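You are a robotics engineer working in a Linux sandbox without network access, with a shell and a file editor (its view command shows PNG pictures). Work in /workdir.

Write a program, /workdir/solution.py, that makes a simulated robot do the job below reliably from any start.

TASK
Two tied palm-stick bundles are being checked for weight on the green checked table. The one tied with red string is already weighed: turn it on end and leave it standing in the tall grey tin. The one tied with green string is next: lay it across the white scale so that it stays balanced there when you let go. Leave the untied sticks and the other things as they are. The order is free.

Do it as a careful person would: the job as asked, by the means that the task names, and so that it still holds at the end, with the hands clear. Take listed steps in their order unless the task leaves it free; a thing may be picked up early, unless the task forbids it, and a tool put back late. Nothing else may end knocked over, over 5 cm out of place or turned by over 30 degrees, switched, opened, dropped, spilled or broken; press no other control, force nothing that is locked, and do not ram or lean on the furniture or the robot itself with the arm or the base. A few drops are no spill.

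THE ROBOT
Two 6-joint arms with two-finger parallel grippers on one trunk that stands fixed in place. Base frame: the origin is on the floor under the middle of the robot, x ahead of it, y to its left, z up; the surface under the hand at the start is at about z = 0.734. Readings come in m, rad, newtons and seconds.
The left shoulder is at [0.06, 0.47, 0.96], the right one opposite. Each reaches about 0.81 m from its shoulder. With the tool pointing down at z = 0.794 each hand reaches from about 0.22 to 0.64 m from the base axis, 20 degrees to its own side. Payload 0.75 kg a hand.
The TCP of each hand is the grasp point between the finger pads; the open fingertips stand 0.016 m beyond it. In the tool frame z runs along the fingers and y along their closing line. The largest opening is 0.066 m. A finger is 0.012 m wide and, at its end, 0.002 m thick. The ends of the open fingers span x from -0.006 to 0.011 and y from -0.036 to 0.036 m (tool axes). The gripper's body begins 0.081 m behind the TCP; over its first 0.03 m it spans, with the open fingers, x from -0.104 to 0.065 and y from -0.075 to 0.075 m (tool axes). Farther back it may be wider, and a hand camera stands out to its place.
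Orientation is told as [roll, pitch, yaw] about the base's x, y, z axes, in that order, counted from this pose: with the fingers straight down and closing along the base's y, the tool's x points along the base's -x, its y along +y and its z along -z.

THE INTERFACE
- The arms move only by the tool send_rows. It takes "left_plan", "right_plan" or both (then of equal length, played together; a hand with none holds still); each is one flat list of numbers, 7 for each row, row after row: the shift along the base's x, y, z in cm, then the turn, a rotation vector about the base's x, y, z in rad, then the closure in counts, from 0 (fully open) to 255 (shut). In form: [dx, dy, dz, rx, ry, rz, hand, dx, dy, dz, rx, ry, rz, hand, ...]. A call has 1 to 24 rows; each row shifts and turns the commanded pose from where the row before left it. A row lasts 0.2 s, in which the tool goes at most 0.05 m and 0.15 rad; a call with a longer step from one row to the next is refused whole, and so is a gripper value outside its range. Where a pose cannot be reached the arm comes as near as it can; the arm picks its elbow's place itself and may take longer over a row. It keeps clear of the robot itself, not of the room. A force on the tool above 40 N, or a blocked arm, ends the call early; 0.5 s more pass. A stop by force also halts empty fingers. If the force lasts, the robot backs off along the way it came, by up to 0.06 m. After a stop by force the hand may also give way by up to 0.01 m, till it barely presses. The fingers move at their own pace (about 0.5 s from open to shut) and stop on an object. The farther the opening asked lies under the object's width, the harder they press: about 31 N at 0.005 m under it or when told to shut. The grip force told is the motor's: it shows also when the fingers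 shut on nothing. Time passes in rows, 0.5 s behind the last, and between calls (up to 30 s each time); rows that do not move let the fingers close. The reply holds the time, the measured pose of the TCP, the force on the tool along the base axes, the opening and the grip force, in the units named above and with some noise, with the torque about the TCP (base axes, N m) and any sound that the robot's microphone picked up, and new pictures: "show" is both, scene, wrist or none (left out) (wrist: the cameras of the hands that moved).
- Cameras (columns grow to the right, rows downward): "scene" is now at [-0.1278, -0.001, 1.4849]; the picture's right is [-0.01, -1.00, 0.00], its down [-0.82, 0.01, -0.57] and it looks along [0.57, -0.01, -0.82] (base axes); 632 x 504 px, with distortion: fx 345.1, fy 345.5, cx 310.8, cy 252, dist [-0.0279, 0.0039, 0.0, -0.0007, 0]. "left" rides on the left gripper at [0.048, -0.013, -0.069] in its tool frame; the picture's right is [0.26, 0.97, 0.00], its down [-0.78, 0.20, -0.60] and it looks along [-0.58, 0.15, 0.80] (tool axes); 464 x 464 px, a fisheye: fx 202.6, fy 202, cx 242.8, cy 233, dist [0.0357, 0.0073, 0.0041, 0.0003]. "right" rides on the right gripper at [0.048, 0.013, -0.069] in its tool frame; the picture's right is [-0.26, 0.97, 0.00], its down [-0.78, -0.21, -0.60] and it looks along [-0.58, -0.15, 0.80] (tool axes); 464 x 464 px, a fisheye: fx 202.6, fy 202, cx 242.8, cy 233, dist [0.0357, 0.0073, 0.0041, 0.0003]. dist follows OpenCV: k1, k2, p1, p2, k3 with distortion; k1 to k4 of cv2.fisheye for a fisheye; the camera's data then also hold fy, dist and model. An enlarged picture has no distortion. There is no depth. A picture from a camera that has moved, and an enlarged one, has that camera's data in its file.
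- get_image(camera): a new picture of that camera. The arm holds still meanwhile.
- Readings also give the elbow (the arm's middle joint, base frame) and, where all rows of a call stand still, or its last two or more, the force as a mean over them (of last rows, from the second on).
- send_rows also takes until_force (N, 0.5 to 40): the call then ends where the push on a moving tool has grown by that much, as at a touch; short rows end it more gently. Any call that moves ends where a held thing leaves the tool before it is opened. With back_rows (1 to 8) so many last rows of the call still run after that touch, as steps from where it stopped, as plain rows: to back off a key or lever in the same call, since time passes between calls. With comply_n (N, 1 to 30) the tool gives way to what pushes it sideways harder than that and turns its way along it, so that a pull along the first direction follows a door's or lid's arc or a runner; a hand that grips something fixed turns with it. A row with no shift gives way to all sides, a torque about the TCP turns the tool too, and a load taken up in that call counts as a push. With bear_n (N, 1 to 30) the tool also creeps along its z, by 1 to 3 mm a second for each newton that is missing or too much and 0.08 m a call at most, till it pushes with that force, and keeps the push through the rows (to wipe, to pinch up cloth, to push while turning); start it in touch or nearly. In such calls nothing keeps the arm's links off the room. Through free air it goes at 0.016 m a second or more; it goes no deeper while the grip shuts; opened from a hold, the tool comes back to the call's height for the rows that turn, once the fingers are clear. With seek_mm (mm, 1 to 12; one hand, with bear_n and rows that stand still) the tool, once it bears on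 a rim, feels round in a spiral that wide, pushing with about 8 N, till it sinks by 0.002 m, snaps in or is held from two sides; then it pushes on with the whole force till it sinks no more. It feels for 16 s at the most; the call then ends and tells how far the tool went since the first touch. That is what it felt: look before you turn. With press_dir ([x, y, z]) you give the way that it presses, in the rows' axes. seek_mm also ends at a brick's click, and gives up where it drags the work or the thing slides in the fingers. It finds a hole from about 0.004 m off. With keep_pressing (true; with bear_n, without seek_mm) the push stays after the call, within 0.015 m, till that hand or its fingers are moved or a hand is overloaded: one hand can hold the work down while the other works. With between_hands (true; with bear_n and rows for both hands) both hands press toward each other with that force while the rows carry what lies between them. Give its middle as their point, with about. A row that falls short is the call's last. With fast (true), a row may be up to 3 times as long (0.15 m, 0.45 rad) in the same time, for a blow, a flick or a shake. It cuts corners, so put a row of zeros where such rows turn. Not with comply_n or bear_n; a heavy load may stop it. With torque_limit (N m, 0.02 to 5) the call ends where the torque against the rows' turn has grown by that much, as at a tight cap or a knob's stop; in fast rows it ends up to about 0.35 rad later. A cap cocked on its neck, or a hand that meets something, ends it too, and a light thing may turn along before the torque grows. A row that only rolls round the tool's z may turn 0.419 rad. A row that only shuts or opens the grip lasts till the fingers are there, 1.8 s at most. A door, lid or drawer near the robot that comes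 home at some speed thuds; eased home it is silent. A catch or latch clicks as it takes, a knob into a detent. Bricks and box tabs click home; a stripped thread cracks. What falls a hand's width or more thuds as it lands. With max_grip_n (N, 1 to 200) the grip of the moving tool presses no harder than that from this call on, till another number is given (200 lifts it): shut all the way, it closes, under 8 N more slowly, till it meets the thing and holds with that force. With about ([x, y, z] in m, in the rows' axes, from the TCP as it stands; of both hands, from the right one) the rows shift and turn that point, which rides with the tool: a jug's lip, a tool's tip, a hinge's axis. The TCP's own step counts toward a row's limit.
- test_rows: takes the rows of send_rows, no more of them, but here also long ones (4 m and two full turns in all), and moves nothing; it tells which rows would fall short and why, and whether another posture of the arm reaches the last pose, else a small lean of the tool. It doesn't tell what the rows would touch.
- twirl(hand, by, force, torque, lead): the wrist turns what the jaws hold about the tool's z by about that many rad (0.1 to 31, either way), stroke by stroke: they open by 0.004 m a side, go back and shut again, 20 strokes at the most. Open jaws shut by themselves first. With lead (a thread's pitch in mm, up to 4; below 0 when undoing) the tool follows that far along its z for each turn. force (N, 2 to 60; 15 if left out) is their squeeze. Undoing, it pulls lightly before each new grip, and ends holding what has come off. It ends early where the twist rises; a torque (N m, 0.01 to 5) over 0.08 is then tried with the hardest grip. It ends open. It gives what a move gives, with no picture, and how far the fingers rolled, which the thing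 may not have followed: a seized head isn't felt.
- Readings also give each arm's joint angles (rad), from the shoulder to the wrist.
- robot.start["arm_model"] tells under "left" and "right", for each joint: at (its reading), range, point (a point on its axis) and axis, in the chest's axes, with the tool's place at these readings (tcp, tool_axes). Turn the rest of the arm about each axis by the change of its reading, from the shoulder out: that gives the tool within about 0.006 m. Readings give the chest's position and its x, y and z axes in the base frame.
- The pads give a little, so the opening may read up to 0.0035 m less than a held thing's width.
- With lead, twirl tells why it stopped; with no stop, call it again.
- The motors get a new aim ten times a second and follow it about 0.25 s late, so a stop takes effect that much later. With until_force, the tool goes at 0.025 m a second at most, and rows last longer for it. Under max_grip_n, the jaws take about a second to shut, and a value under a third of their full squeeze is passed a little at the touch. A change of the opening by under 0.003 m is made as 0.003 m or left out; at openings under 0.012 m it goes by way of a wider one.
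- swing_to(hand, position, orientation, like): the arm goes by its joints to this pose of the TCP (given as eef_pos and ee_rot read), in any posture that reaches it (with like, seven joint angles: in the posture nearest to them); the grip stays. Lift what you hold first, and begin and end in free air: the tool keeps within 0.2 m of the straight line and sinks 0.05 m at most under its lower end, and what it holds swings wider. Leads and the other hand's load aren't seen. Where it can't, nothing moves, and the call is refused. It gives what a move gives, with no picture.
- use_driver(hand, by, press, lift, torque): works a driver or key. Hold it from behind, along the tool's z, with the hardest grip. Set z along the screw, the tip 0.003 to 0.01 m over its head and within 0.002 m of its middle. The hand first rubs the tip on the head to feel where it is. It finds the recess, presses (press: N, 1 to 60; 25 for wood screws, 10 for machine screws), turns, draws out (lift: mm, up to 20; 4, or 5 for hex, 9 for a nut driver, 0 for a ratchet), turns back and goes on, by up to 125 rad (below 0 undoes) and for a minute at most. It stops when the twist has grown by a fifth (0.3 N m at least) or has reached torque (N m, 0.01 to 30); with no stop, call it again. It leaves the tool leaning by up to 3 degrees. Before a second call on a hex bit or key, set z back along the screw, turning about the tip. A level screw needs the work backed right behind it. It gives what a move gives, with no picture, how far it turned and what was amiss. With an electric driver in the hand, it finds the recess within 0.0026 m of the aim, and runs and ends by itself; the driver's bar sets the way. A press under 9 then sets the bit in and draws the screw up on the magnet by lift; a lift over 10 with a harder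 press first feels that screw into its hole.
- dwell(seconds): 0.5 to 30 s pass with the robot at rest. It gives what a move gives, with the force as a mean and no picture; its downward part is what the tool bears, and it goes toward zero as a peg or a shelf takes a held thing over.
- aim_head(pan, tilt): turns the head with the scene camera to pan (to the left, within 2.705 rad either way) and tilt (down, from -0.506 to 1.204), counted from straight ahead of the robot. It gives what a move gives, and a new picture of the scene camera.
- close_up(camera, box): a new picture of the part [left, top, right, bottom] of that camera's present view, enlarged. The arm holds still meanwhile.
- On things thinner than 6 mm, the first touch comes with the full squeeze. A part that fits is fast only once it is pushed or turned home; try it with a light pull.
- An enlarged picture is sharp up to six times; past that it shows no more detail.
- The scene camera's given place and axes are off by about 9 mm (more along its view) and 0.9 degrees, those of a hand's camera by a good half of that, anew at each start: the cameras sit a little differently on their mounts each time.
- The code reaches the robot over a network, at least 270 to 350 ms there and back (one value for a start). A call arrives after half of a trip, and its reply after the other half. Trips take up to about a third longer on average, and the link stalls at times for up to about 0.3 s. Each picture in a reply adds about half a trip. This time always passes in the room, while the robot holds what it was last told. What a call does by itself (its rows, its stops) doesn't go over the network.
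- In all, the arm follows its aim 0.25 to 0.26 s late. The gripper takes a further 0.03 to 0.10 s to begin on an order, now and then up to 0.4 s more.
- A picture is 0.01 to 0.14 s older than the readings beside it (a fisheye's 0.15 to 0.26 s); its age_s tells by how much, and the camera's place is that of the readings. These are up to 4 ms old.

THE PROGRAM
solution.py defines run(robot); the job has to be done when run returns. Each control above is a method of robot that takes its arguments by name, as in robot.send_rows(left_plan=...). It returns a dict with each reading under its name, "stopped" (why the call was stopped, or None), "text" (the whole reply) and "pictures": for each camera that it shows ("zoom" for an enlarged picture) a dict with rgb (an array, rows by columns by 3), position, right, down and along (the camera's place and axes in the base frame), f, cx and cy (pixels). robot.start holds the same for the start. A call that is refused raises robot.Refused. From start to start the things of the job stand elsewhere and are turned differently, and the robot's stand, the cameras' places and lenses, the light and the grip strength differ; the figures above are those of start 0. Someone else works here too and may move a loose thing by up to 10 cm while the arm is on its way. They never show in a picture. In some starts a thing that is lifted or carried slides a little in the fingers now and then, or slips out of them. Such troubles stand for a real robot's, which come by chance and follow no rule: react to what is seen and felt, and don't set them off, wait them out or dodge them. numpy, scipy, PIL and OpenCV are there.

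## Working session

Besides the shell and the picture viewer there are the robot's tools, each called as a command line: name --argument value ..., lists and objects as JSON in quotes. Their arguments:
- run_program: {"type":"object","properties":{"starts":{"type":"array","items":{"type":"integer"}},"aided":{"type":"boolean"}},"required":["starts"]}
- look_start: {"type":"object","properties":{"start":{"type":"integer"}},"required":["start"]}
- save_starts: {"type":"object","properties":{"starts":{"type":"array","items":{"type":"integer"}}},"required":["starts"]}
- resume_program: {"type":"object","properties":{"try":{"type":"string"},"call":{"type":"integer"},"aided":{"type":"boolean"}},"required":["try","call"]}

Start 0 reads:
clock: 0.0
left_eef_pos: [0.2825, 0.0687, 1.1151]
left_ee_rot: [0.012, 0.005, 0.0]
left_ft_force: [-1.1, 2.6, -2.6]
left_moment: [-0.1, -0.02, -0.01]
left_grip_width: 0.0659
left_gripper_force: 0.0
left_joint angles: [1.065, 0.442, 0.0, 0.757, 0.0, 1.957, 1.063]
left_elbow: [0.1482, 0.3109, 1.2059]
right_eef_pos: [0.2651, -0.1179, 1.1161]
right_ee_rot: [-0.01, 0.005, 0.002]
right_ft_force: [-0.3, -0.9, 0.0]
right_moment: [-0.04, 0.0, 0.0]
right_grip_width: 0.0659
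right_gripper_force: 0.1
right_joint angles: [1.044, 0.204, 0.0, 1.115, 0.0, 1.833, 1.042]
right_elbow: [0.12, -0.367, 1.2421]
chest position: [0.0, -0.0002, 0.9599]
chest axes: [[1.0, -0.0002, 0.0], [0.0002, 1.0, 0.0], [0.0, 0.0, 1.0]]
head pan, tilt: [-0.012, 0.963]
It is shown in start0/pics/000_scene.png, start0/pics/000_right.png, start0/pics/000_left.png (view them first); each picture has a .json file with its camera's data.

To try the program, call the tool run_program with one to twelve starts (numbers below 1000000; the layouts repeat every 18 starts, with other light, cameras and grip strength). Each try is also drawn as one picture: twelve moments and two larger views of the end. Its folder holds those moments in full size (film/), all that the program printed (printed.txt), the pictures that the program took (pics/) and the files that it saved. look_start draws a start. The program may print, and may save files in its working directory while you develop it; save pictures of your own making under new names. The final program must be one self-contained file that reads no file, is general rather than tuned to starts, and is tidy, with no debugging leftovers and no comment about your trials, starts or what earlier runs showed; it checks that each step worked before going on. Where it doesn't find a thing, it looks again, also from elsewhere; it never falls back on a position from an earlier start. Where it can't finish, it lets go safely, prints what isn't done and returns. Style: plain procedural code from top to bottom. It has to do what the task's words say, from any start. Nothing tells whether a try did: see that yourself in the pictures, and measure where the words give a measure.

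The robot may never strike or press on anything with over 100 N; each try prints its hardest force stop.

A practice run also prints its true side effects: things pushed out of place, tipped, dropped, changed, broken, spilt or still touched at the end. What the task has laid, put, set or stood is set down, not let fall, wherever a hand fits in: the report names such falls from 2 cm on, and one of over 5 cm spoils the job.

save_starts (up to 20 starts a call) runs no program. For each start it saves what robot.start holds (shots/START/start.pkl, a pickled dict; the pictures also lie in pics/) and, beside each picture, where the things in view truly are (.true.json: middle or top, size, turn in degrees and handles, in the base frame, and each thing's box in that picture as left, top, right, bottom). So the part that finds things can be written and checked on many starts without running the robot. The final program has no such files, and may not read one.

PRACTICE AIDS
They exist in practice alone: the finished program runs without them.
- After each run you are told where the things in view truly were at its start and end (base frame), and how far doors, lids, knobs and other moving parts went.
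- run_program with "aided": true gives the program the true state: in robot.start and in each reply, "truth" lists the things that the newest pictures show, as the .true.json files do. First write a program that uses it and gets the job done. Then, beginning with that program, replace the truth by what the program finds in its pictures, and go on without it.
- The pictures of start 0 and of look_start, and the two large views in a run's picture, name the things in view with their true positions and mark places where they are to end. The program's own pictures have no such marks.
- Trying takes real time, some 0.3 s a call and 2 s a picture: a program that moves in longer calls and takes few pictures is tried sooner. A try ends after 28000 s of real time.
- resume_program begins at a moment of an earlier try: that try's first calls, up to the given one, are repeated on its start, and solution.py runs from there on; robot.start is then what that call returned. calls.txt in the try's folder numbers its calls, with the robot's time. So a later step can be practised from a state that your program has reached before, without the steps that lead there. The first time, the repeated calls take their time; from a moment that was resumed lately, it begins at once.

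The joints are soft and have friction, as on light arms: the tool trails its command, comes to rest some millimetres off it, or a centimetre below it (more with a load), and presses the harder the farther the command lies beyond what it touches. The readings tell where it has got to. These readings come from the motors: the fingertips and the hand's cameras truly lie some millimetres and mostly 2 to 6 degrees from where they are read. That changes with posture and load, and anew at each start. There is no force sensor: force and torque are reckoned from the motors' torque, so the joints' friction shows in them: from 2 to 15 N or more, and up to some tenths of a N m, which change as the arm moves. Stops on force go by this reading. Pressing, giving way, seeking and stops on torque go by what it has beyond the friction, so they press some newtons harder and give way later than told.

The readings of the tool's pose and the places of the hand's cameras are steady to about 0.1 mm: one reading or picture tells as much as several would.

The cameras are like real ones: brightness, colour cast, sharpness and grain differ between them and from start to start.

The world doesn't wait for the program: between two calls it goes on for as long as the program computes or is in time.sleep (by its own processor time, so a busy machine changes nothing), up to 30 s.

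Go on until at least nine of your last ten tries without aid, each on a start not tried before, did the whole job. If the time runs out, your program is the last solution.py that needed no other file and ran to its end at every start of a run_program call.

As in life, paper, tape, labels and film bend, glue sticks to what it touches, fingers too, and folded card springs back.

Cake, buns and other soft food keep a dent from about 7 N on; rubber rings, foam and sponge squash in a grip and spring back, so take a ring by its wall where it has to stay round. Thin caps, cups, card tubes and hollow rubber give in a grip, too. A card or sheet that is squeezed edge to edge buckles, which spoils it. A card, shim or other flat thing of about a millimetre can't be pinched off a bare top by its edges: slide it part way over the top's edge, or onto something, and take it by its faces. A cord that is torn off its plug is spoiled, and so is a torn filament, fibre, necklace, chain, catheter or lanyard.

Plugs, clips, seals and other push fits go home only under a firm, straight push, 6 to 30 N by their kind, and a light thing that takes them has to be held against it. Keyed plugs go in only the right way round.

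```bash
cd /workdir; ls -laR . | head -50; cat start0/pics/*.json; nproc; free -g; python3 -c "import cv2, scipy, numpy; print(cv2.__version__, scipy.__version__, numpy.__version__)"; pip list 2>/dev/null
```

```text
.:
total 16
drwxr-xr-x  4 agent agent 4096 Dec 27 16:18 .
drwxr-xr-x 22 root  root  4096 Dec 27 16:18 ..
drwxr-xr-x  2 agent agent 4096 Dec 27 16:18 pics
drwxr-xr-x  3 agent agent 4096 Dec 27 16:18 start0

./pics:
total 8
drwxr-xr-x 2 agent agent 4096 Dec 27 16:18 .
drwxr-xr-x 4 agent agent 4096 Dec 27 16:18 ..

./start0:
total 12
drwxr-xr-x 3 agent agent 4096 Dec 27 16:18 .
drwxr-xr-x 4 agent agent 4096 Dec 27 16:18 ..
drwxr-xr-x 2 agent agent 4096 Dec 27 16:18 pics

./start0/pics:
total 992
drwxr-xr-x 2 agent agent   4096 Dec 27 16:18 .
drwxr-xr-x 3 agent agent   4096 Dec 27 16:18 ..
-rw-r--r-- 1 agent agent    273 Jan  1  1970 000_left.json
-rw-r--r-- 1 agent agent 269453 Jan  1  1970 000_left.png
-rw-r--r-- 1 agent agent    275 Jan  1  1970 000_right.json
-rw-r--r-- 1 agent agent 328699 Jan  1  1970 000_right.png
-rw-r--r-- 1 agent agent    276 Jan  1  1970 000_scene.json
-rw-r--r-- 1 agent agent 392723 Jan  1  1970 000_scene.png
{"position": [0.2353, 0.0553, 1.1856], "right": [-0.2546, 0.9669, 0.0135], "down": [0.7789, 0.1968, 0.5955], "along": [0.5731, 0.1622, -0.8033], "f": 202.6, "cx": 242.8, "cy": 233.0, "fy": 202.0, "dist": [0.0357, 0.0073, 0.0041, 0.0003], "model": "fisheye", "age_s": 0.259}{"position": [0.2182, -0.1046, 1.1853], "right": [0.2563, 0.9666, -0.0108], "down": [0.7778, -0.1996, 0.596], "along": [0.5739, -0.1611, -0.8029], "f": 202.6, "cx": 242.8, "cy": 233.0, "fy": 202.0, "dist": [0.0357, 0.0073, 0.0041, 0.0003], "model": "fisheye", "age_s": 0.197}{"position": [-0.1278, -0.001, 1.4849], "right": [-0.0121, -0.9999, 0.0], "down": [-0.8208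, 0.0099, -0.5712], "along": [0.5711, -0.0069, -0.8208], "f": 345.1, "cx": 310.8, "cy": 252.0, "fy": 345.5, "dist": [-0.0279, 0.0039, 0.0, -0.0007, 0], "model": "radial", "age_s": 0.045}2
               total        used        free      shared  buff/cache   available
Mem:               3           0           3           0           0           3
Swap:              0           0           0
4.12.0 1.16.1 2.3.5
```

View /workdir/start0/pics/000_scene.png

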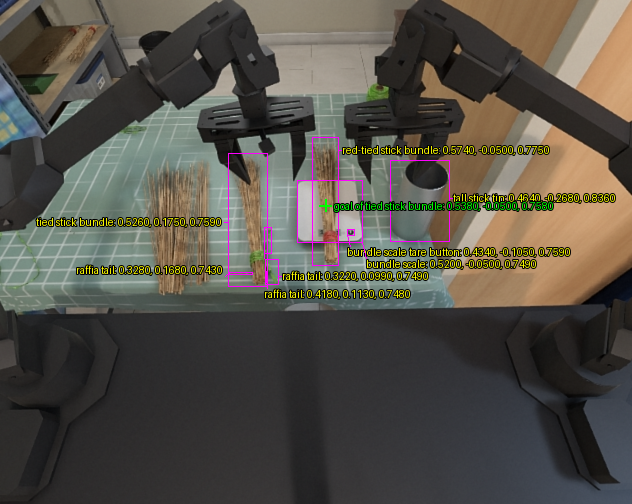

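View /workdir/start0/pics/000_right.png

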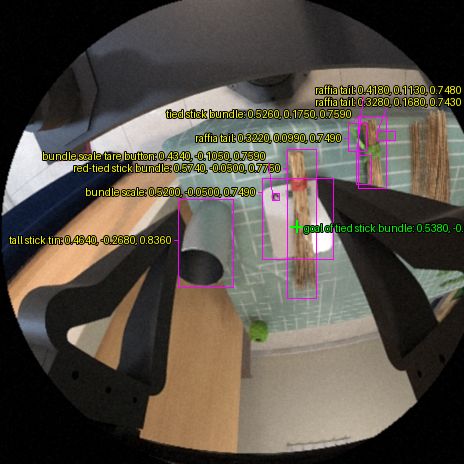

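View /workdir/start0/pics/000_left.png

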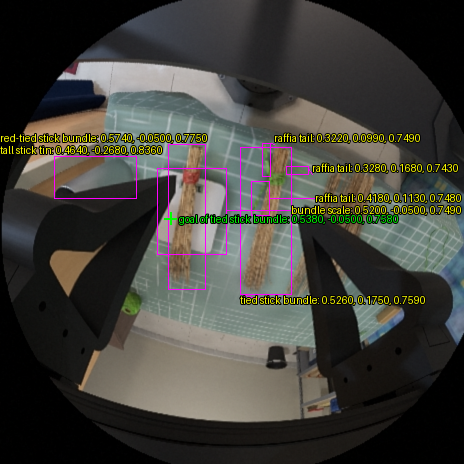

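save_starts --starts '[0,1,2,3,4,5,6,7,8,9,10,11,12,13,14,15,16,17]'

```text
shots/0: start.pkl, pics/000_scene.true.json, pics/000_right.true.json, pics/000_left.true.json
shots/1: start.pkl, pics/000_scene.true.json, pics/000_right.true.json, pics/000_left.true.json
shots/2: start.pkl, pics/000_scene.true.json, pics/000_right.true.json, pics/000_left.true.json
shots/3: start.pkl, pics/000_scene.true.json, pics/000_right.true.json, pics/000_left.true.json
shots/4: start.pkl, pics/000_scene.true.json, pics/000_right.true.json, pics/000_left.true.json
shots/5: start.pkl, pics/000_scene.true.json, pics/000_right.true.json, pics/000_left.true.json
shots/6: start.pkl, pics/000_scene.true.json, pics/000_right.true.json, pics/000_left.true.json
shots/7: start.pkl, pics/000_scene.true.json, pics/000_right.true.json, pics/000_left.true.json
shots/8: start.pkl, pics/000_scene.true.json, pics/000_right.true.json, pics/000_left.true.json
shots/9: start.pkl, pics/000_scene.true.json, pics/000_right.true.json, pics/000_left.true.json
shots/10: start.pkl, pics/000_scene.true.json, pics/000_right.true.json, pics/000_left.true.json
shots/11: start.pkl, pics/000_scene.true.json, pics/000_right.true.json, pics/000_left.true.json
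shots/12: start.pkl, pics/000_scene.true.json, pics/000_right.true.json, pics/000_left.true.json
shots/13: start.pkl, pics/000_scene.true.json, pics/000_right.true.json, pics/000_left.true.json
shots/14: start.pkl, pics/000_scene.true.json, pics/000_right.true.json, pics/000_left.true.json
shots/15: start.pkl, pics/000_scene.true.json, pics/000_right.true.json, pics/000_left.true.json
shots/16: start.pkl, pics/000_scene.true.json, pics/000_right.true.json, pics/000_left.true.json
shots/17: start.pkl, pics/000_scene.true.json, pics/000_right.true.json, pics/000_left.true.json
```

```bash
cd /workdir; ls shots/0 shots/0/pics; cat shots/0/pics/000_scene.true.json; python3 -c "
import pickle
d=pickle.load(open('shots/0/start.pkl','rb'))
for k,v in d.items():
    if k=='pictures':
        for c,p in v.items(): print(c,{a:(b if a!='rgb' else b.shape) for a,b in p.items()})
    else: print(k,repr(v))
"
```

```text
shots/0:
pics
start.pkl

shots/0/pics:
000_left.json
000_left.png
000_left.true.json
000_right.json
000_right.png
000_right.true.json
000_scene.json
000_scene.png
000_scene.true.json
{"time_s": 0.0, "things": [{"name": "red-tied stick bundle", "centre": [0.574, -0.05, 0.775], "size": [0.084, 0.483, 0.036], "yaw": -90.0, "tilt": 0, "foot_top_z": [0.755, 0.795], "box": [312, 137, 338, 265]}, {"name": "tall stick tin", "centre": [0.464, -0.268, 0.836], "size": [0.1, 0.1, 0.19], "yaw": -98.0, "tilt": 1, "foot_top_z": [0.74, 0.931], "box": [390, 160, 449, 241]}, {"name": "tied stick bundle", "centre": [0.526, 0.175, 0.759], "size": [0.11, 0.483, 0.038], "yaw": -81.0, "tilt": 0, "foot_top_z": [0.74, 0.778], "box": [228, 153, 267, 286]}, {"name": "bundle scale pan", "top": [0.538, -0.05, 0.758], "size": [0.146, 0.14], "yaw": -90.0}, {"name": "raffia tail", "centre": [0.322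, 0.099, 0.749], "corners": [[0.351, 0.113, 0.765], [0.351, 0.113, 0.765], [0.29, 0.082, 0.744], [0.29, 0.082, 0.744]], "top_z": 0.765, "box": [265, 259, 278, 284]}, {"name": "bundle scale tare button", "centre": [0.434, -0.105, 0.759], "handles": [[0.434, -0.105, 0.761]], "moves": "slides", "axis": [0.0, 0.0, -1.0], "now": -0.0, "shut_open": [0.0, 0.002], "box": [347, 229, 354, 235]}, {"name": "raffia tail", "centre": [0.328, 0.168, 0.743], "corners": [[0.346, 0.146, 0.75], [0.325, 0.206, 0.741], [0.325, 0.206, 0.741], [0.33, 0.144, 0.743]], "top_z": 0.75, "box": [229, 272, 252, 274]}, {"name": "raffia tail", "centre": [0.418, 0.113, 0.748], "corners": [[0.471, 0.11, 0.743], [0.367, 0.115, 0.767], [0.367, 0.115, 0.767], [0.471, 0.11, 0.743]], "top_z": 0.767, "box": [264, 227, 271, 253]}, {"name": "bundle scale", "centre": [0.52, -0.05, 0.749], "size": [0.17, 0.22, 0.018], "yaw": -90.0, "tilt": 0, "foot_top_z": [0.74, 0.758], "box": [297, 180, 362, 242]}]}stopped None
text 'clock: 0.0\nleft_eef_pos: [0.2825, 0.0687, 1.1151]\nleft_ee_rot: [0.012, 0.005, 0.0]\nleft_ft_force: [-1.1, 2.6, -2.6]\nleft_moment: [-0.1, -0.02, -0.01]\nleft_grip_width: 0.0659\nleft_gripper_force: 0.0\nleft_joint angles: [1.065, 0.442, 0.0, 0.757, 0.0, 1.957, 1.063]\nleft_elbow: [0.1482, 0.3109, 1.2059]\nright_eef_pos: [0.2651, -0.1179, 1.1161]\nright_ee_rot: [-0.01, 0.005, 0.002]\nright_ft_force: [-0.3, -0.9, 0.0]\nright_moment: [-0.04, 0.0, 0.0]\nright_grip_width: 0.0659\nright_gripper_force: 0.1\nright_joint angles: [1.044, 0.204, 0.0, 1.115, 0.0, 1.833, 1.042]\nright_elbow: [0.12, -0.367, 1.2421]\nchest position: [0.0, -0.0002, 0.9599]\nchest axes: [[1.0, -0.0002, 0.0], [0.0002, 1.0, 0.0], [0.0, 0.0, 1.0]]\nhead pan, tilt: [-0.012, 0.963]'
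clock 0.0
left_eef_pos [0.2825, 0.0687, 1.1151]
left_ee_rot [0.012, 0.005, 0.0]
left_ft_force [-1.1, 2.6, -2.6]
left_moment [-0.1, -0.02, -0.01]
left_grip_width 0.0659
left_gripper_force 0.0
left_joint angles [1.065, 0.442, 0.0, 0.757, 0.0, 1.957, 1.063]
left_elbow [0.1482, 0.3109, 1.2059]
right_eef_pos [0.2651, -0.1179, 1.1161]
right_ee_rot [-0.01, 0.005, 0.002]
right_ft_force [-0.3, -0.9, 0.0]
right_moment [-0.04, 0.0, 0.0]
right_grip_width 0.0659
right_gripper_force 0.1
right_joint angles [1.044, 0.204, 0.0, 1.115, 0.0, 1.833, 1.042]
right_elbow [0.12, -0.367, 1.2421]
chest position [0.0, -0.0002, 0.9599]
chest axes [[1.0, -0.0002, 0.0], [0.0002, 1.0, 0.0], [0.0, 0.0, 1.0]]
head pan, tilt [-0.012, 0.963]
scene {'position': array([-1.2780e-01, -1.0000e-03,  1.4849e+00]), 'right': array([-0.0121, -0.9999,  0.    ]), 'down': array([-0.8208,  0.0099, -0.5712]), 'along': array([ 0.5711, -0.0069, -0.8208]), 'f': 345.1, 'cx': 310.8, 'cy': 252.0, 'fy': 345.5, 'dist': array([-0.0279,  0.0039,  0.    , -0.0007,  0.    ]), 'model': 'radial', 'age_s': 0.045, 'rgb': (504, 632, 3)}
right {'position': array([ 0.2182, -0.1046,  1.1853]), 'right': array([ 0.2563,  0.9666, -0.0108]), 'down': array([ 0.7778, -0.1996,  0.596 ]), 'along': array([ 0.5739, -0.1611, -0.8029]), 'f': 202.6, 'cx': 242.8, 'cy': 233.0, 'fy': 202.0, 'dist': array([0.0357, 0.0073, 0.0041, 0.0003]), 'model': 'fisheye', 'age_s': 0.197, 'rgb': (464, 464, 3)}
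left {'position': array([0.2353, 0.0553, 1.1856]), 'right': array([-0.2546,  0.9669,  0.0135]), 'down': array([0.7789, 0.1968, 0.5955]), 'along': array([ 0.5731,  0.1622, -0.8033]), 'f': 202.6, 'cx': 242.8, 'cy': 233.0, 'fy': 202.0, 'dist': array([0.0357, 0.0073, 0.0041, 0.0003]), 'model': 'fisheye', 'age_s': 0.259, 'rgb': (464, 464, 3)}
arm_model {'left': {'at': [1.06465, 0.44157, 0.0, 0.75695, 0.0, 1.95704, 1.0636], 'range': [[-3.05433, 3.05433], [-1.81514, 1.22173], [0.0, 0.0], [0.03491, 3.10669], [-3.05433, 3.05433], [-1.8326, 2.19911], [-3.05433, 3.05433]], 'point': [[0.06, 0.47, -0.0481], [0.06, 0.47, 0.0], [0.06, 0.47, 0.0], [0.1483, 0.3108, 0.2458], [0.2386, 0.1478, 0.3185], [0.2837, 0.0664, 0.3549], [0.283, 0.0676, 0.2502]], 'axis': [[0.0, 0.0, -1.0], [0.8746, 0.4848, 0.0], [0.0, 0.0, 0.0], [0.8746, 0.4848, 0.0], [-0.4516, 0.8147, -0.3638], [0.8746, 0.4848, 0.0001], [0.0067, -0.0122, 0.9999]], 'slides': [False, False, False, False, False, False, False], 'tcp': [0.2825, 0.0688, 0.1552], 'tool_axes': [[-1.0, 0.0003, 0.0059], [0.0004, 0.9999, 0.0122], [-0.0059, 0.0122, -0.9999]]}, 'right': {'at': [1.04406, 0.20473, 0.0, 1.11614, -0.0007, 1.8326, 1.04196], 'range': [[-3.05433, 3.05433], [-1.81514, 1.22173], [0.0, 0.0], [0.03491, 3.10669], [-3.05433, 3.05433], [-1.8326, 2.19911], [-3.05433, 3.05433]], 'point': [[0.06, -0.47, -0.0481], [0.06, -0.47, 0.0], [0.06, -0.47, 0.0], [0.12, -0.3669, 0.2816], [0.2174, -0.1994, 0.3311], [0.2661, -0.1156, 0.3558], [0.2656, -0.1167, 0.2511]], 'axis': [[0.0, 0.0, 1.0], [-0.8644, 0.5028, 0.0], [0.0, 0.0, 0.0], [-0.8644, 0.5028, 0.0], [0.4871, 0.8376, 0.2473], [-0.8643, 0.5029, -0.0007], [-0.0053, -0.0106, -0.9999]], 'slides': [False, False, False, False, False, False, False], 'tcp': [0.2651, -0.1177, 0.1561], 'tool_axes': [[-1.0, -0.0011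, 0.0045], [-0.0012, 0.9999, -0.0106], [-0.0045, -0.0106, -0.9999]]}}
```

```bash
cd /workdir; python3 -c "
from PIL import Image, ImageDraw
for part in range(2):
    W=Image.new('RGB',(632*3,340*3))
    for i in range(9):
        s=part*9+i
        im=Image.open(f'shots/{s}/pics/000_scene.png').crop((0,0,632,340))
        ImageDraw.Draw(im).text((5,5),str(s),fill='yellow')
        W.paste(im,((i%3)*632,(i//3)*340))
    W.save(f'/tmp/m{part}.png')
"
```

```text
(no output)
```

View /tmp/m0.png

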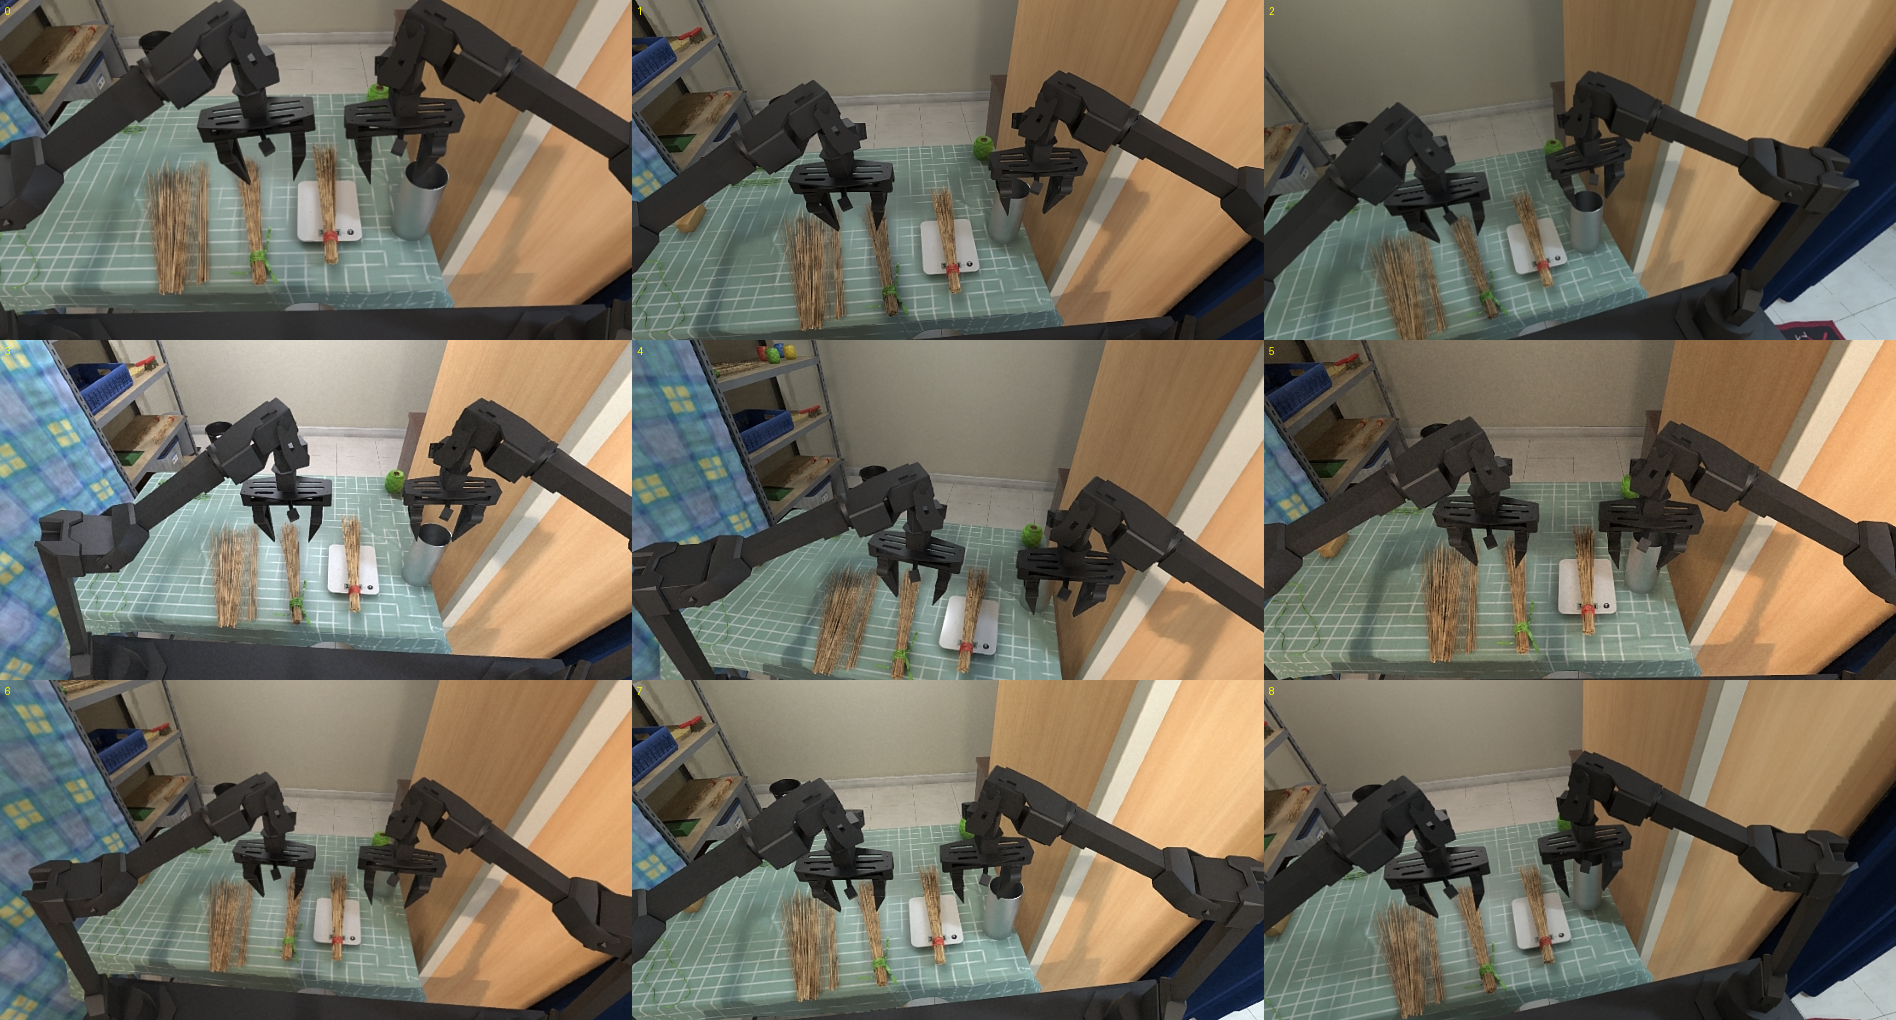

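View /tmp/m1.png

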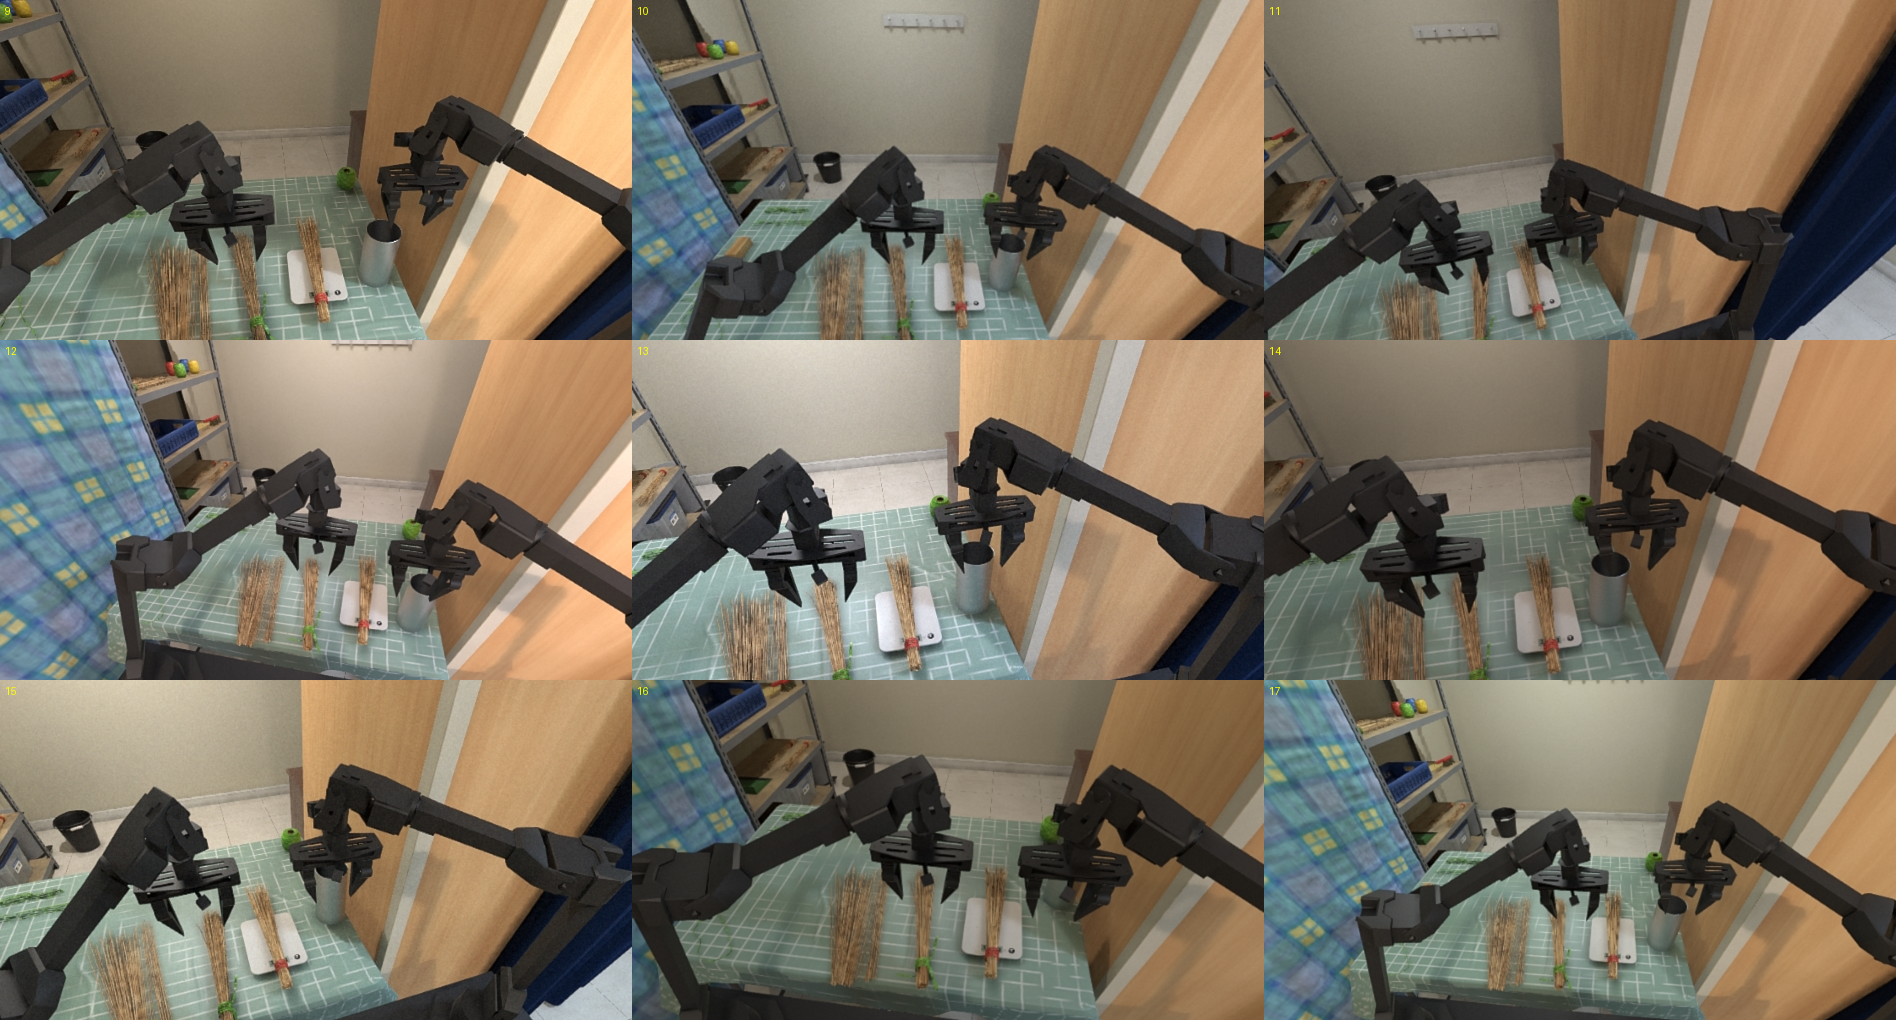

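```bash
cd /workdir; python3 -c "
import json,pickle
for s in range(18):
    T={}
    for c in ['scene','left','right']:
        for t in json.load(open(f'shots/{s}/pics/000_{c}.true.json'))['things']:
            if t['name']!='raffia tail': T[t['name']]=t
    d=pickle.load(open(f'shots/{s}/start.pkl','rb'))
    print(s, d['left_eef_pos'],d['right_eef_pos'],d['head pan, tilt'],d['chest position'],d['scene']['position'] if 'scene' in d else d['pictures']['scene']['position'])
    for n in sorted(T):
        t=T[n]
        print('   ',n,t.get('centre',t.get('top')),t.get('size'),t.get('yaw'),t.get('tilt'),t.get('foot_top_z'))
"
```

```text
0 [0.2825, 0.0687, 1.1151] [0.2651, -0.1179, 1.1161] [-0.012, 0.963] [0.0, -0.0002, 0.9599] [-1.2780e-01 -1.0000e-03  1.4849e+00]
    bundle scale [0.52, -0.05, 0.749] [0.17, 0.22, 0.018] -90.0 0 [0.74, 0.758]
    bundle scale pan [0.538, -0.05, 0.758] [0.146, 0.14] -90.0 None None
    bundle scale tare button [0.434, -0.105, 0.759] None None None None
    red-tied stick bundle [0.574, -0.05, 0.775] [0.084, 0.483, 0.036] -90.0 0 [0.755, 0.795]
    tall stick tin [0.464, -0.268, 0.836] [0.1, 0.1, 0.19] -98.0 1 [0.74, 0.931]
    tied stick bundle [0.526, 0.175, 0.759] [0.11, 0.483, 0.038] -81.0 0 [0.74, 0.778]
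1 [0.275, 0.0936, 1.1164] [0.2861, -0.2093, 1.1176] [-0.094, 0.888] [-0.0001, -0.0001, 0.96] [-0.1231 -0.008   1.491 ]
    bundle scale [0.52, -0.1, 0.749] [0.17, 0.22, 0.018] -90.0 0 [0.74, 0.758]
    bundle scale pan [0.538, -0.1, 0.758] [0.146, 0.14] -90.0 None None
    bundle scale tare button [0.434, -0.155, 0.759] None None None None
    red-tied stick bundle [0.574, -0.1, 0.775] [0.084, 0.483, 0.036] -90.0 0 [0.755, 0.795]
    tall stick tin [0.568, -0.29, 0.835] [0.1, 0.1, 0.19] -133.0 0 [0.74, 0.93]
    tied stick bundle [0.526, 0.125, 0.759] [0.11, 0.483, 0.038] -81.0 0 [0.74, 0.778]
2 [0.2823, 0.0692, 1.1147] [0.2937, -0.1977, 1.1176] [-0.321, 0.908] [0.0002, 0.0, 0.96] [-0.1282 -0.0262  1.4894]
    bundle scale [0.52, -0.1, 0.749] [0.17, 0.22, 0.018] -90.0 0 [0.74, 0.758]
    bundle scale pan [0.538, -0.1, 0.758] [0.146, 0.14] -90.0 None None
    bundle scale tare button [0.434, -0.155, 0.759] None None None None
    red-tied stick bundle [0.574, -0.1, 0.775] [0.084, 0.483, 0.036] -90.0 0 [0.755, 0.795]
    tall stick tin [0.485, -0.268, 0.835] [0.1, 0.1, 0.19] -29.0 0 [0.74, 0.93]
    tied stick bundle [0.526, 0.125, 0.759] [0.11, 0.483, 0.038] -81.0 0 [0.74, 0.778]
3 [0.2826, 0.0676, 1.1155] [0.2905, -0.2018, 1.1172] [0.065, 0.934] [-0.0, -0.0001, 0.9601] [-0.1259  0.0052  1.4873]
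    bundle scale [0.52, -0.1, 0.749] [0.17, 0.22, 0.018] -90.0 0 [0.74, 0.758]
    bundle scale pan [0.538, -0.1, 0.758] [0.146, 0.14] -90.0 None None
    bundle scale tare button [0.434, -0.155, 0.759] None None None None
    red-tied stick bundle [0.574, -0.1, 0.775] [0.084, 0.483, 0.036] -90.0 0 [0.755, 0.795]
    tall stick tin [0.508, -0.32, 0.836] [0.1, 0.1, 0.19] -90.0 1 [0.74, 0.932]
    tied stick bundle [0.526, 0.125, 0.759] [0.11, 0.483, 0.038] -81.0 0 [0.74, 0.778]
4 [0.2575, 0.1326, 1.1166] [0.2705, -0.1032, 1.1163] [0.183, 0.763] [0.0, 0.0001, 0.9598] [-0.1169  0.0168  1.5021]
    bundle scale pan [0.538, 0.05, 0.758] [0.146, 0.14] -90.0 None None
    bundle scale tare button [0.434, -0.005, 0.759] None None None None
    red-tied stick bundle [0.574, 0.05, 0.775] [0.084, 0.483, 0.036] -90.0 0 [0.755, 0.795]
    tall stick tin [0.664, -0.153, 0.835] [0.1, 0.1, 0.19] -66.0 0 [0.74, 0.93]
    tied stick bundle [0.526, 0.275, 0.759] [0.11, 0.483, 0.038] -81.0 0 [0.74, 0.778]
5 [0.2638, 0.1213, 1.1162] [0.2617, -0.1254, 1.117] [-0.026, 0.881] [0.0, -0.0001, 0.9599] [-0.1223 -0.0023  1.4916]
    bundle scale pan [0.538, -0.05, 0.758] [0.146, 0.14] -90.0 None None
    bundle scale tare button [0.434, -0.105, 0.759] None None None None
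    red-tied stick bundle [0.574, -0.05, 0.775] [0.084, 0.483, 0.036] -90.0 0 [0.755, 0.795]
    tall stick tin [0.542, -0.221, 0.835] [0.1, 0.1, 0.19] 78.0 0 [0.74, 0.93]
    tied stick bundle [0.526, 0.175, 0.759] [0.11, 0.483, 0.038] -81.0 0 [0.74, 0.778]
6 [0.2736, 0.0982, 1.1156] [0.2638, -0.1196, 1.1171] [0.066, 0.923] [0.0001, -0.0001, 0.9599] [-0.1253  0.0054  1.4881]
    bundle scale pan [0.538, -0.05, 0.758] [0.146, 0.14] -90.0 None None
    bundle scale tare button [0.434, -0.105, 0.759] None None None None
    red-tied stick bundle [0.574, -0.05, 0.775] [0.084, 0.483, 0.036] -90.0 0 [0.755, 0.795]
    tall stick tin [0.722, -0.24, 0.835] [0.1, 0.1, 0.19] -6.0 0 [0.74, 0.93]
    tied stick bundle [0.571, 0.138, 0.759] [0.11, 0.483, 0.038] -88.0 0 [0.74, 0.778]
7 [0.2664, 0.1157, 1.116] [0.2627, -0.1232, 1.1164] [-0.119, 0.894] [-0.0, -0.0001, 0.9598] [-0.1238 -0.0099  1.4905]
    bundle scale pan [0.538, -0.05, 0.758] [0.146, 0.14] -90.0 None None
    bundle scale tare button [0.434, -0.105, 0.759] None None None None
    red-tied stick bundle [0.574, -0.05, 0.775] [0.084, 0.483, 0.036] -90.0 0 [0.755, 0.795]
    tall stick tin [0.467, -0.257, 0.835] [0.1, 0.1, 0.19] -72.0 0 [0.74, 0.93]
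    tied stick bundle [0.526, 0.175, 0.759] [0.11, 0.483, 0.038] -81.0 0 [0.74, 0.778]
8 [0.2698, 0.108, 1.1159] [0.2633, -0.1217, 1.1167] [-0.227, 0.901] [-0.0, -0.0, 0.96] [-0.1257 -0.0188  1.4899]
    bundle scale pan [0.538, -0.05, 0.758] [0.146, 0.14] -90.0 None None
    bundle scale tare button [0.434, -0.105, 0.759] None None None None
    red-tied stick bundle [0.574, -0.05, 0.775] [0.084, 0.483, 0.036] -90.0 0 [0.755, 0.795]
    tall stick tin [0.583, -0.23, 0.835] [0.1, 0.1, 0.19] 151.0 0 [0.74, 0.93]
    tied stick bundle [0.526, 0.175, 0.759] [0.11, 0.483, 0.038] -81.0 0 [0.74, 0.778]
9 [0.2766, 0.0886, 1.1159] [0.3303, -0.2573, 1.1167] [-0.113, 0.798] [-0.0001, 0.0, 0.96] [-0.1178 -0.0101  1.499 ]
    bundle scale [0.52, -0.1, 0.749] [0.17, 0.22, 0.018] -90.0 0 [0.74, 0.758]
    bundle scale pan [0.538, -0.1, 0.758] [0.146, 0.14] -90.0 None None
    bundle scale tare button [0.434, -0.155, 0.759] None None None None
    red-tied stick bundle [0.574, -0.1, 0.775] [0.084, 0.483, 0.036] -90.0 0 [0.755, 0.795]
    tall stick tin [0.503, -0.287, 0.835] [0.1, 0.1, 0.19] -13.0 0 [0.74, 0.93]
    tied stick bundle [0.526, 0.125, 0.759] [0.11, 0.483, 0.038] -81.0 0 [0.74, 0.778]
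10 [0.2876, 0.0432, 1.1154] [0.3028, -0.1843, 1.1176] [-0.042, 0.74] [0.0001, -0.0002, 0.9598] [-0.1143 -0.0039  1.5042]
    bundle scale [0.52, -0.1, 0.749] [0.17, 0.22, 0.018] -90.0 0 [0.74, 0.758]
    bundle scale pan [0.538, -0.1, 0.758] [0.146, 0.14] -90.0 None None
    bundle scale tare button [0.434, -0.155, 0.759] None None None None
    red-tied stick bundle [0.574, -0.1, 0.775] [0.084, 0.483, 0.036] -90.0 0 [0.755, 0.795]
    tall stick tin [0.545, -0.264, 0.835] [0.1, 0.1, 0.19] -5.0 0 [0.74, 0.93]
    tied stick bundle [0.526, 0.125, 0.759] [0.11, 0.483, 0.038] -81.0 0 [0.74, 0.778]
11 [0.2723, 0.1002, 1.1164] [0.2637, -0.1206, 1.1163] [-0.288, 0.754] [0.0001, 0.0001, 0.9599] [-0.1188 -0.0261  1.5029]
    bundle scale [0.52, -0.05, 0.749] [0.17, 0.22, 0.018] -90.0 0 [0.74, 0.758]
    bundle scale pan [0.538, -0.05, 0.758] [0.146, 0.14] -90.0 None None
    bundle scale tare button [0.434, -0.105, 0.759] None None None None
    red-tied stick bundle [0.574, -0.05, 0.775] [0.084, 0.483, 0.036] -90.0 0 [0.755, 0.795]
    tall stick tin [0.693, -0.233, 0.835] [0.1, 0.1, 0.19] 108.0 0 [0.74, 0.93]
    tied stick bundle [0.514, 0.151, 0.759] [0.11, 0.483, 0.038] -93.0 0 [0.74, 0.778]
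12 [0.2759, 0.0905, 1.1361] [0.2634, -0.1231, 1.1166] [0.182, 0.833] [0.0001, 0.0001, 0.9599] [-0.1208  0.0158  1.4958]
    bundle scale pan [0.538, -0.05, 0.758] [0.146, 0.14] -90.0 None None
    bundle scale tare button [0.434, -0.105, 0.759] None None None None
    red-tied stick bundle [0.574, -0.05, 0.775] [0.084, 0.483, 0.036] -90.0 0 [0.755, 0.795]
    tall stick tin [0.479, -0.217, 0.835] [0.1, 0.1, 0.19] -29.0 0 [0.74, 0.93]
    tied stick bundle [0.526, 0.175, 0.759] [0.11, 0.483, 0.038] -81.0 0 [0.74, 0.778]
13 [0.2806, 0.075, 1.1159] [0.3059, -0.1797, 1.1161] [-0.201, 0.799] [0.0001, -0.0, 0.96] [-0.1192 -0.0179  1.4987]
    bundle scale [0.52, -0.05, 0.749] [0.17, 0.22, 0.018] -90.0 0 [0.74, 0.758]
    bundle scale pan [0.538, -0.05, 0.758] [0.146, 0.14] -90.0 None None
    bundle scale tare button [0.434, -0.105, 0.759] None None None None
    red-tied stick bundle [0.574, -0.05, 0.775] [0.084, 0.483, 0.036] -90.0 0 [0.755, 0.795]
    tall stick tin [0.548, -0.252, 0.835] [0.1, 0.1, 0.19] -70.0 0 [0.74, 0.93]
    tied stick bundle [0.526, 0.175, 0.759] [0.11, 0.483, 0.038] -81.0 0 [0.74, 0.778]
14 [0.2649, 0.1185, 1.1163] [0.302, -0.1857, 1.1176] [-0.18, 0.791] [0.0, 0.0002, 0.9601] [-0.1184 -0.0162  1.4995]
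    bundle scale [0.52, -0.05, 0.749] [0.17, 0.22, 0.018] -90.0 0 [0.74, 0.758]
    bundle scale pan [0.538, -0.05, 0.758] [0.146, 0.14] -90.0 None None
    bundle scale tare button [0.434, -0.105, 0.759] None None None None
    red-tied stick bundle [0.574, -0.05, 0.775] [0.084, 0.483, 0.036] -90.0 0 [0.755, 0.795]
    tall stick tin [0.516, -0.222, 0.835] [0.1, 0.1, 0.19] -58.0 0 [0.74, 0.93]
    tied stick bundle [0.526, 0.175, 0.759] [0.11, 0.483, 0.038] -81.0 0 [0.74, 0.778]
15 [0.2868, 0.0429, 1.1148] [0.2907, -0.2022, 1.1172] [-0.318, 0.838] [0.0, 0.0001, 0.96] [-0.1239 -0.0273  1.4954]
    bundle scale [0.52, -0.1, 0.749] [0.17, 0.22, 0.018] -90.0 0 [0.74, 0.758]
    bundle scale pan [0.538, -0.1, 0.758] [0.146, 0.14] -90.0 None None
    bundle scale tare button [0.434, -0.155, 0.759] None None None None
    red-tied stick bundle [0.574, -0.1, 0.775] [0.084, 0.483, 0.036] -90.0 0 [0.755, 0.795]
    tall stick tin [0.59, -0.316, 0.836] [0.1, 0.1, 0.19] 66.0 1 [0.74, 0.932]
    tied stick bundle [0.501, 0.083, 0.759] [0.11, 0.483, 0.038] -91.0 0 [0.74, 0.778]
16 [0.2705, 0.1049, 1.1156] [0.2621, -0.1243, 1.1167] [0.141, 0.888] [0.0001, -0.0001, 0.9599] [-0.1237  0.0119  1.491 ]
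    bundle scale pan [0.538, -0.05, 0.758] [0.146, 0.14] -90.0 None None
    bundle scale tare button [0.434, -0.105, 0.759] None None None None
    red-tied stick bundle [0.574, -0.05, 0.775] [0.084, 0.483, 0.036] -90.0 0 [0.755, 0.795]
    tall stick tin [0.679, -0.257, 0.835] [0.1, 0.1, 0.19] 67.0 0 [0.74, 0.93]
    tied stick bundle [0.526, 0.175, 0.759] [0.11, 0.483, 0.038] -81.0 0 [0.74, 0.778]
17 [0.2799, 0.0762, 1.1154] [0.31, -0.1711, 1.1164] [0.117, 0.824] [-0.0001, -0.0001, 0.9599] [-0.1195  0.0103  1.4965]
    bundle scale [0.52, -0.05, 0.749] [0.17, 0.22, 0.018] -90.0 0 [0.74, 0.758]
    bundle scale pan [0.538, -0.05, 0.758] [0.146, 0.14] -90.0 None None
    bundle scale tare button [0.434, -0.105, 0.759] None None None None
    red-tied stick bundle [0.574, -0.05, 0.775] [0.084, 0.483, 0.036] -90.0 0 [0.755, 0.795]
    tall stick tin [0.533, -0.232, 0.835] [0.1, 0.1, 0.19] 85.0 0 [0.74, 0.93]
    tied stick bundle [0.526, 0.175, 0.759] [0.11, 0.483, 0.038] -81.0 0 [0.74, 0.778]
```

```bash
cd /workdir; python3 -c "
from PIL import Image
im=Image.open('shots/13/pics/000_scene.png'); print(im.size)
im.crop((60,180,420,400)).resize((1440,880),Image.LANCZOS).save('/tmp/a.png')
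W=Image.new('RGB',(928*2,928))
W.paste(Image.open('shots/13/pics/000_left.png').resize((928,928),Image.LANCZOS),(0,0))
W.paste(Image.open('shots/13/pics/000_right.png').resize((928,928),Image.LANCZOS),(928,0))
W.save('/tmp/b.png')
import pickle
for s in range(18):
    d=pickle.load(open(f'shots/{s}/start.pkl','rb'))
    print(s,[(c,p['rgb'].shape,p['f'],p['cx'],p['cy'],p['model'],p['dist']) for c,p in d['pictures'].items() if c!='right'])
"
```

```text
(632, 504)
0 [('scene', (504, 632, 3), 345.1, 310.8, 252.0, 'radial', array([-0.0279,  0.0039,  0.    , -0.0007,  0.    ])), ('left', (464, 464, 3), 202.6, 242.8, 233.0, 'fisheye', array([0.0357, 0.0073, 0.0041, 0.0003]))]
1 [('scene', (504, 632, 3), 306.5, 310.8, 252.0, 'radial', array([-0.0279,  0.0039,  0.    , -0.0007,  0.    ])), ('left', (464, 464, 3), 202.6, 242.8, 233.0, 'fisheye', array([0.0357, 0.0073, 0.0041, 0.0003]))]
2 [('scene', (504, 632, 3), 279.6, 310.8, 252.0, 'radial', array([-0.0279,  0.0039,  0.    , -0.0007,  0.    ])), ('left', (464, 464, 3), 202.6, 242.8, 233.0, 'fisheye', array([0.0357, 0.0073, 0.0041, 0.0003]))]
3 [('scene', (504, 632, 3), 273.3, 310.8, 252.0, 'radial', array([-0.0279,  0.0039,  0.    , -0.0007,  0.    ])), ('left', (464, 464, 3), 202.6, 242.8, 233.0, 'fisheye', array([0.0357, 0.0073, 0.0041, 0.0003]))]
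4 [('scene', (504, 632, 3), 303.2, 310.8, 252.0, 'radial', array([-0.0279,  0.0039,  0.    , -0.0007,  0.    ])), ('left', (464, 464, 3), 202.6, 242.8, 233.0, 'fisheye', array([0.0357, 0.0073, 0.0041, 0.0003]))]
5 [('scene', (504, 632, 3), 320.1, 310.8, 252.0, 'radial', array([-0.0279,  0.0039,  0.    , -0.0007,  0.    ])), ('left', (464, 464, 3), 202.6, 242.8, 233.0, 'fisheye', array([0.0357, 0.0073, 0.0041, 0.0003]))]
6 [('scene', (504, 632, 3), 258.4, 310.8, 252.0, 'radial', array([-0.0279,  0.0039,  0.    , -0.0007,  0.    ])), ('left', (464, 464, 3), 202.6, 242.8, 233.0, 'fisheye', array([0.0357, 0.0073, 0.0041, 0.0003]))]
7 [('scene', (504, 632, 3), 286.2, 310.8, 252.0, 'radial', array([-0.0279,  0.0039,  0.    , -0.0007,  0.    ])), ('left', (464, 464, 3), 202.6, 242.8, 233.0, 'fisheye', array([0.0357, 0.0073, 0.0041, 0.0003]))]
8 [('scene', (504, 632, 3), 294.1, 310.8, 252.0, 'radial', array([-0.0279,  0.0039,  0.    , -0.0007,  0.    ])), ('left', (464, 464, 3), 202.6, 242.8, 233.0, 'fisheye', array([0.0357, 0.0073, 0.0041, 0.0003]))]
9 [('scene', (504, 632, 3), 304.5, 310.8, 252.0, 'radial', array([-0.0279,  0.0039,  0.    , -0.0007,  0.    ])), ('left', (464, 464, 3), 202.6, 242.8, 233.0, 'fisheye', array([0.0357, 0.0073, 0.0041, 0.0003]))]
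10 [('scene', (504, 632, 3), 273.5, 310.8, 252.0, 'radial', array([-0.0279,  0.0039,  0.    , -0.0007,  0.    ])), ('left', (464, 464, 3), 202.6, 242.8, 233.0, 'fisheye', array([0.0357, 0.0073, 0.0041, 0.0003]))]
11 [('scene', (504, 632, 3), 262.7, 310.8, 252.0, 'radial', array([-0.0279,  0.0039,  0.    , -0.0007,  0.    ])), ('left', (464, 464, 3), 202.6, 242.8, 233.0, 'fisheye', array([0.0357, 0.0073, 0.0041, 0.0003]))]
12 [('scene', (504, 632, 3), 253.0, 310.8, 252.0, 'radial', array([-0.0279,  0.0039,  0.    , -0.0007,  0.    ])), ('left', (464, 464, 3), 202.6, 242.8, 233.0, 'fisheye', array([0.0357, 0.0073, 0.0041, 0.0003]))]
13 [('scene', (504, 632, 3), 331.9, 310.8, 252.0, 'radial', array([-0.0279,  0.0039,  0.    , -0.0007,  0.    ])), ('left', (464, 464, 3), 202.6, 242.8, 233.0, 'fisheye', array([0.0357, 0.0073, 0.0041, 0.0003]))]
14 [('scene', (504, 632, 3), 344.4, 310.8, 252.0, 'radial', array([-0.0279,  0.0039,  0.    , -0.0007,  0.    ])), ('left', (464, 464, 3), 202.6, 242.8, 233.0, 'fisheye', array([0.0357, 0.0073, 0.0041, 0.0003]))]
15 [('scene', (504, 632, 3), 314.7, 310.8, 252.0, 'radial', array([-0.0279,  0.0039,  0.    , -0.0007,  0.    ])), ('left', (464, 464, 3), 202.6, 242.8, 233.0, 'fisheye', array([0.0357, 0.0073, 0.0041, 0.0003]))]
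16 [('scene', (504, 632, 3), 327.0, 310.8, 252.0, 'radial', array([-0.0279,  0.0039,  0.    , -0.0007,  0.    ])), ('left', (464, 464, 3), 202.6, 242.8, 233.0, 'fisheye', array([0.0357, 0.0073, 0.0041, 0.0003]))]
17 [('scene', (504, 632, 3), 258.6, 310.8, 252.0, 'radial', array([-0.0279,  0.0039,  0.    , -0.0007,  0.    ])), ('left', (464, 464, 3), 202.6, 242.8, 233.0, 'fisheye', array([0.0357, 0.0073, 0.0041, 0.0003]))]
```

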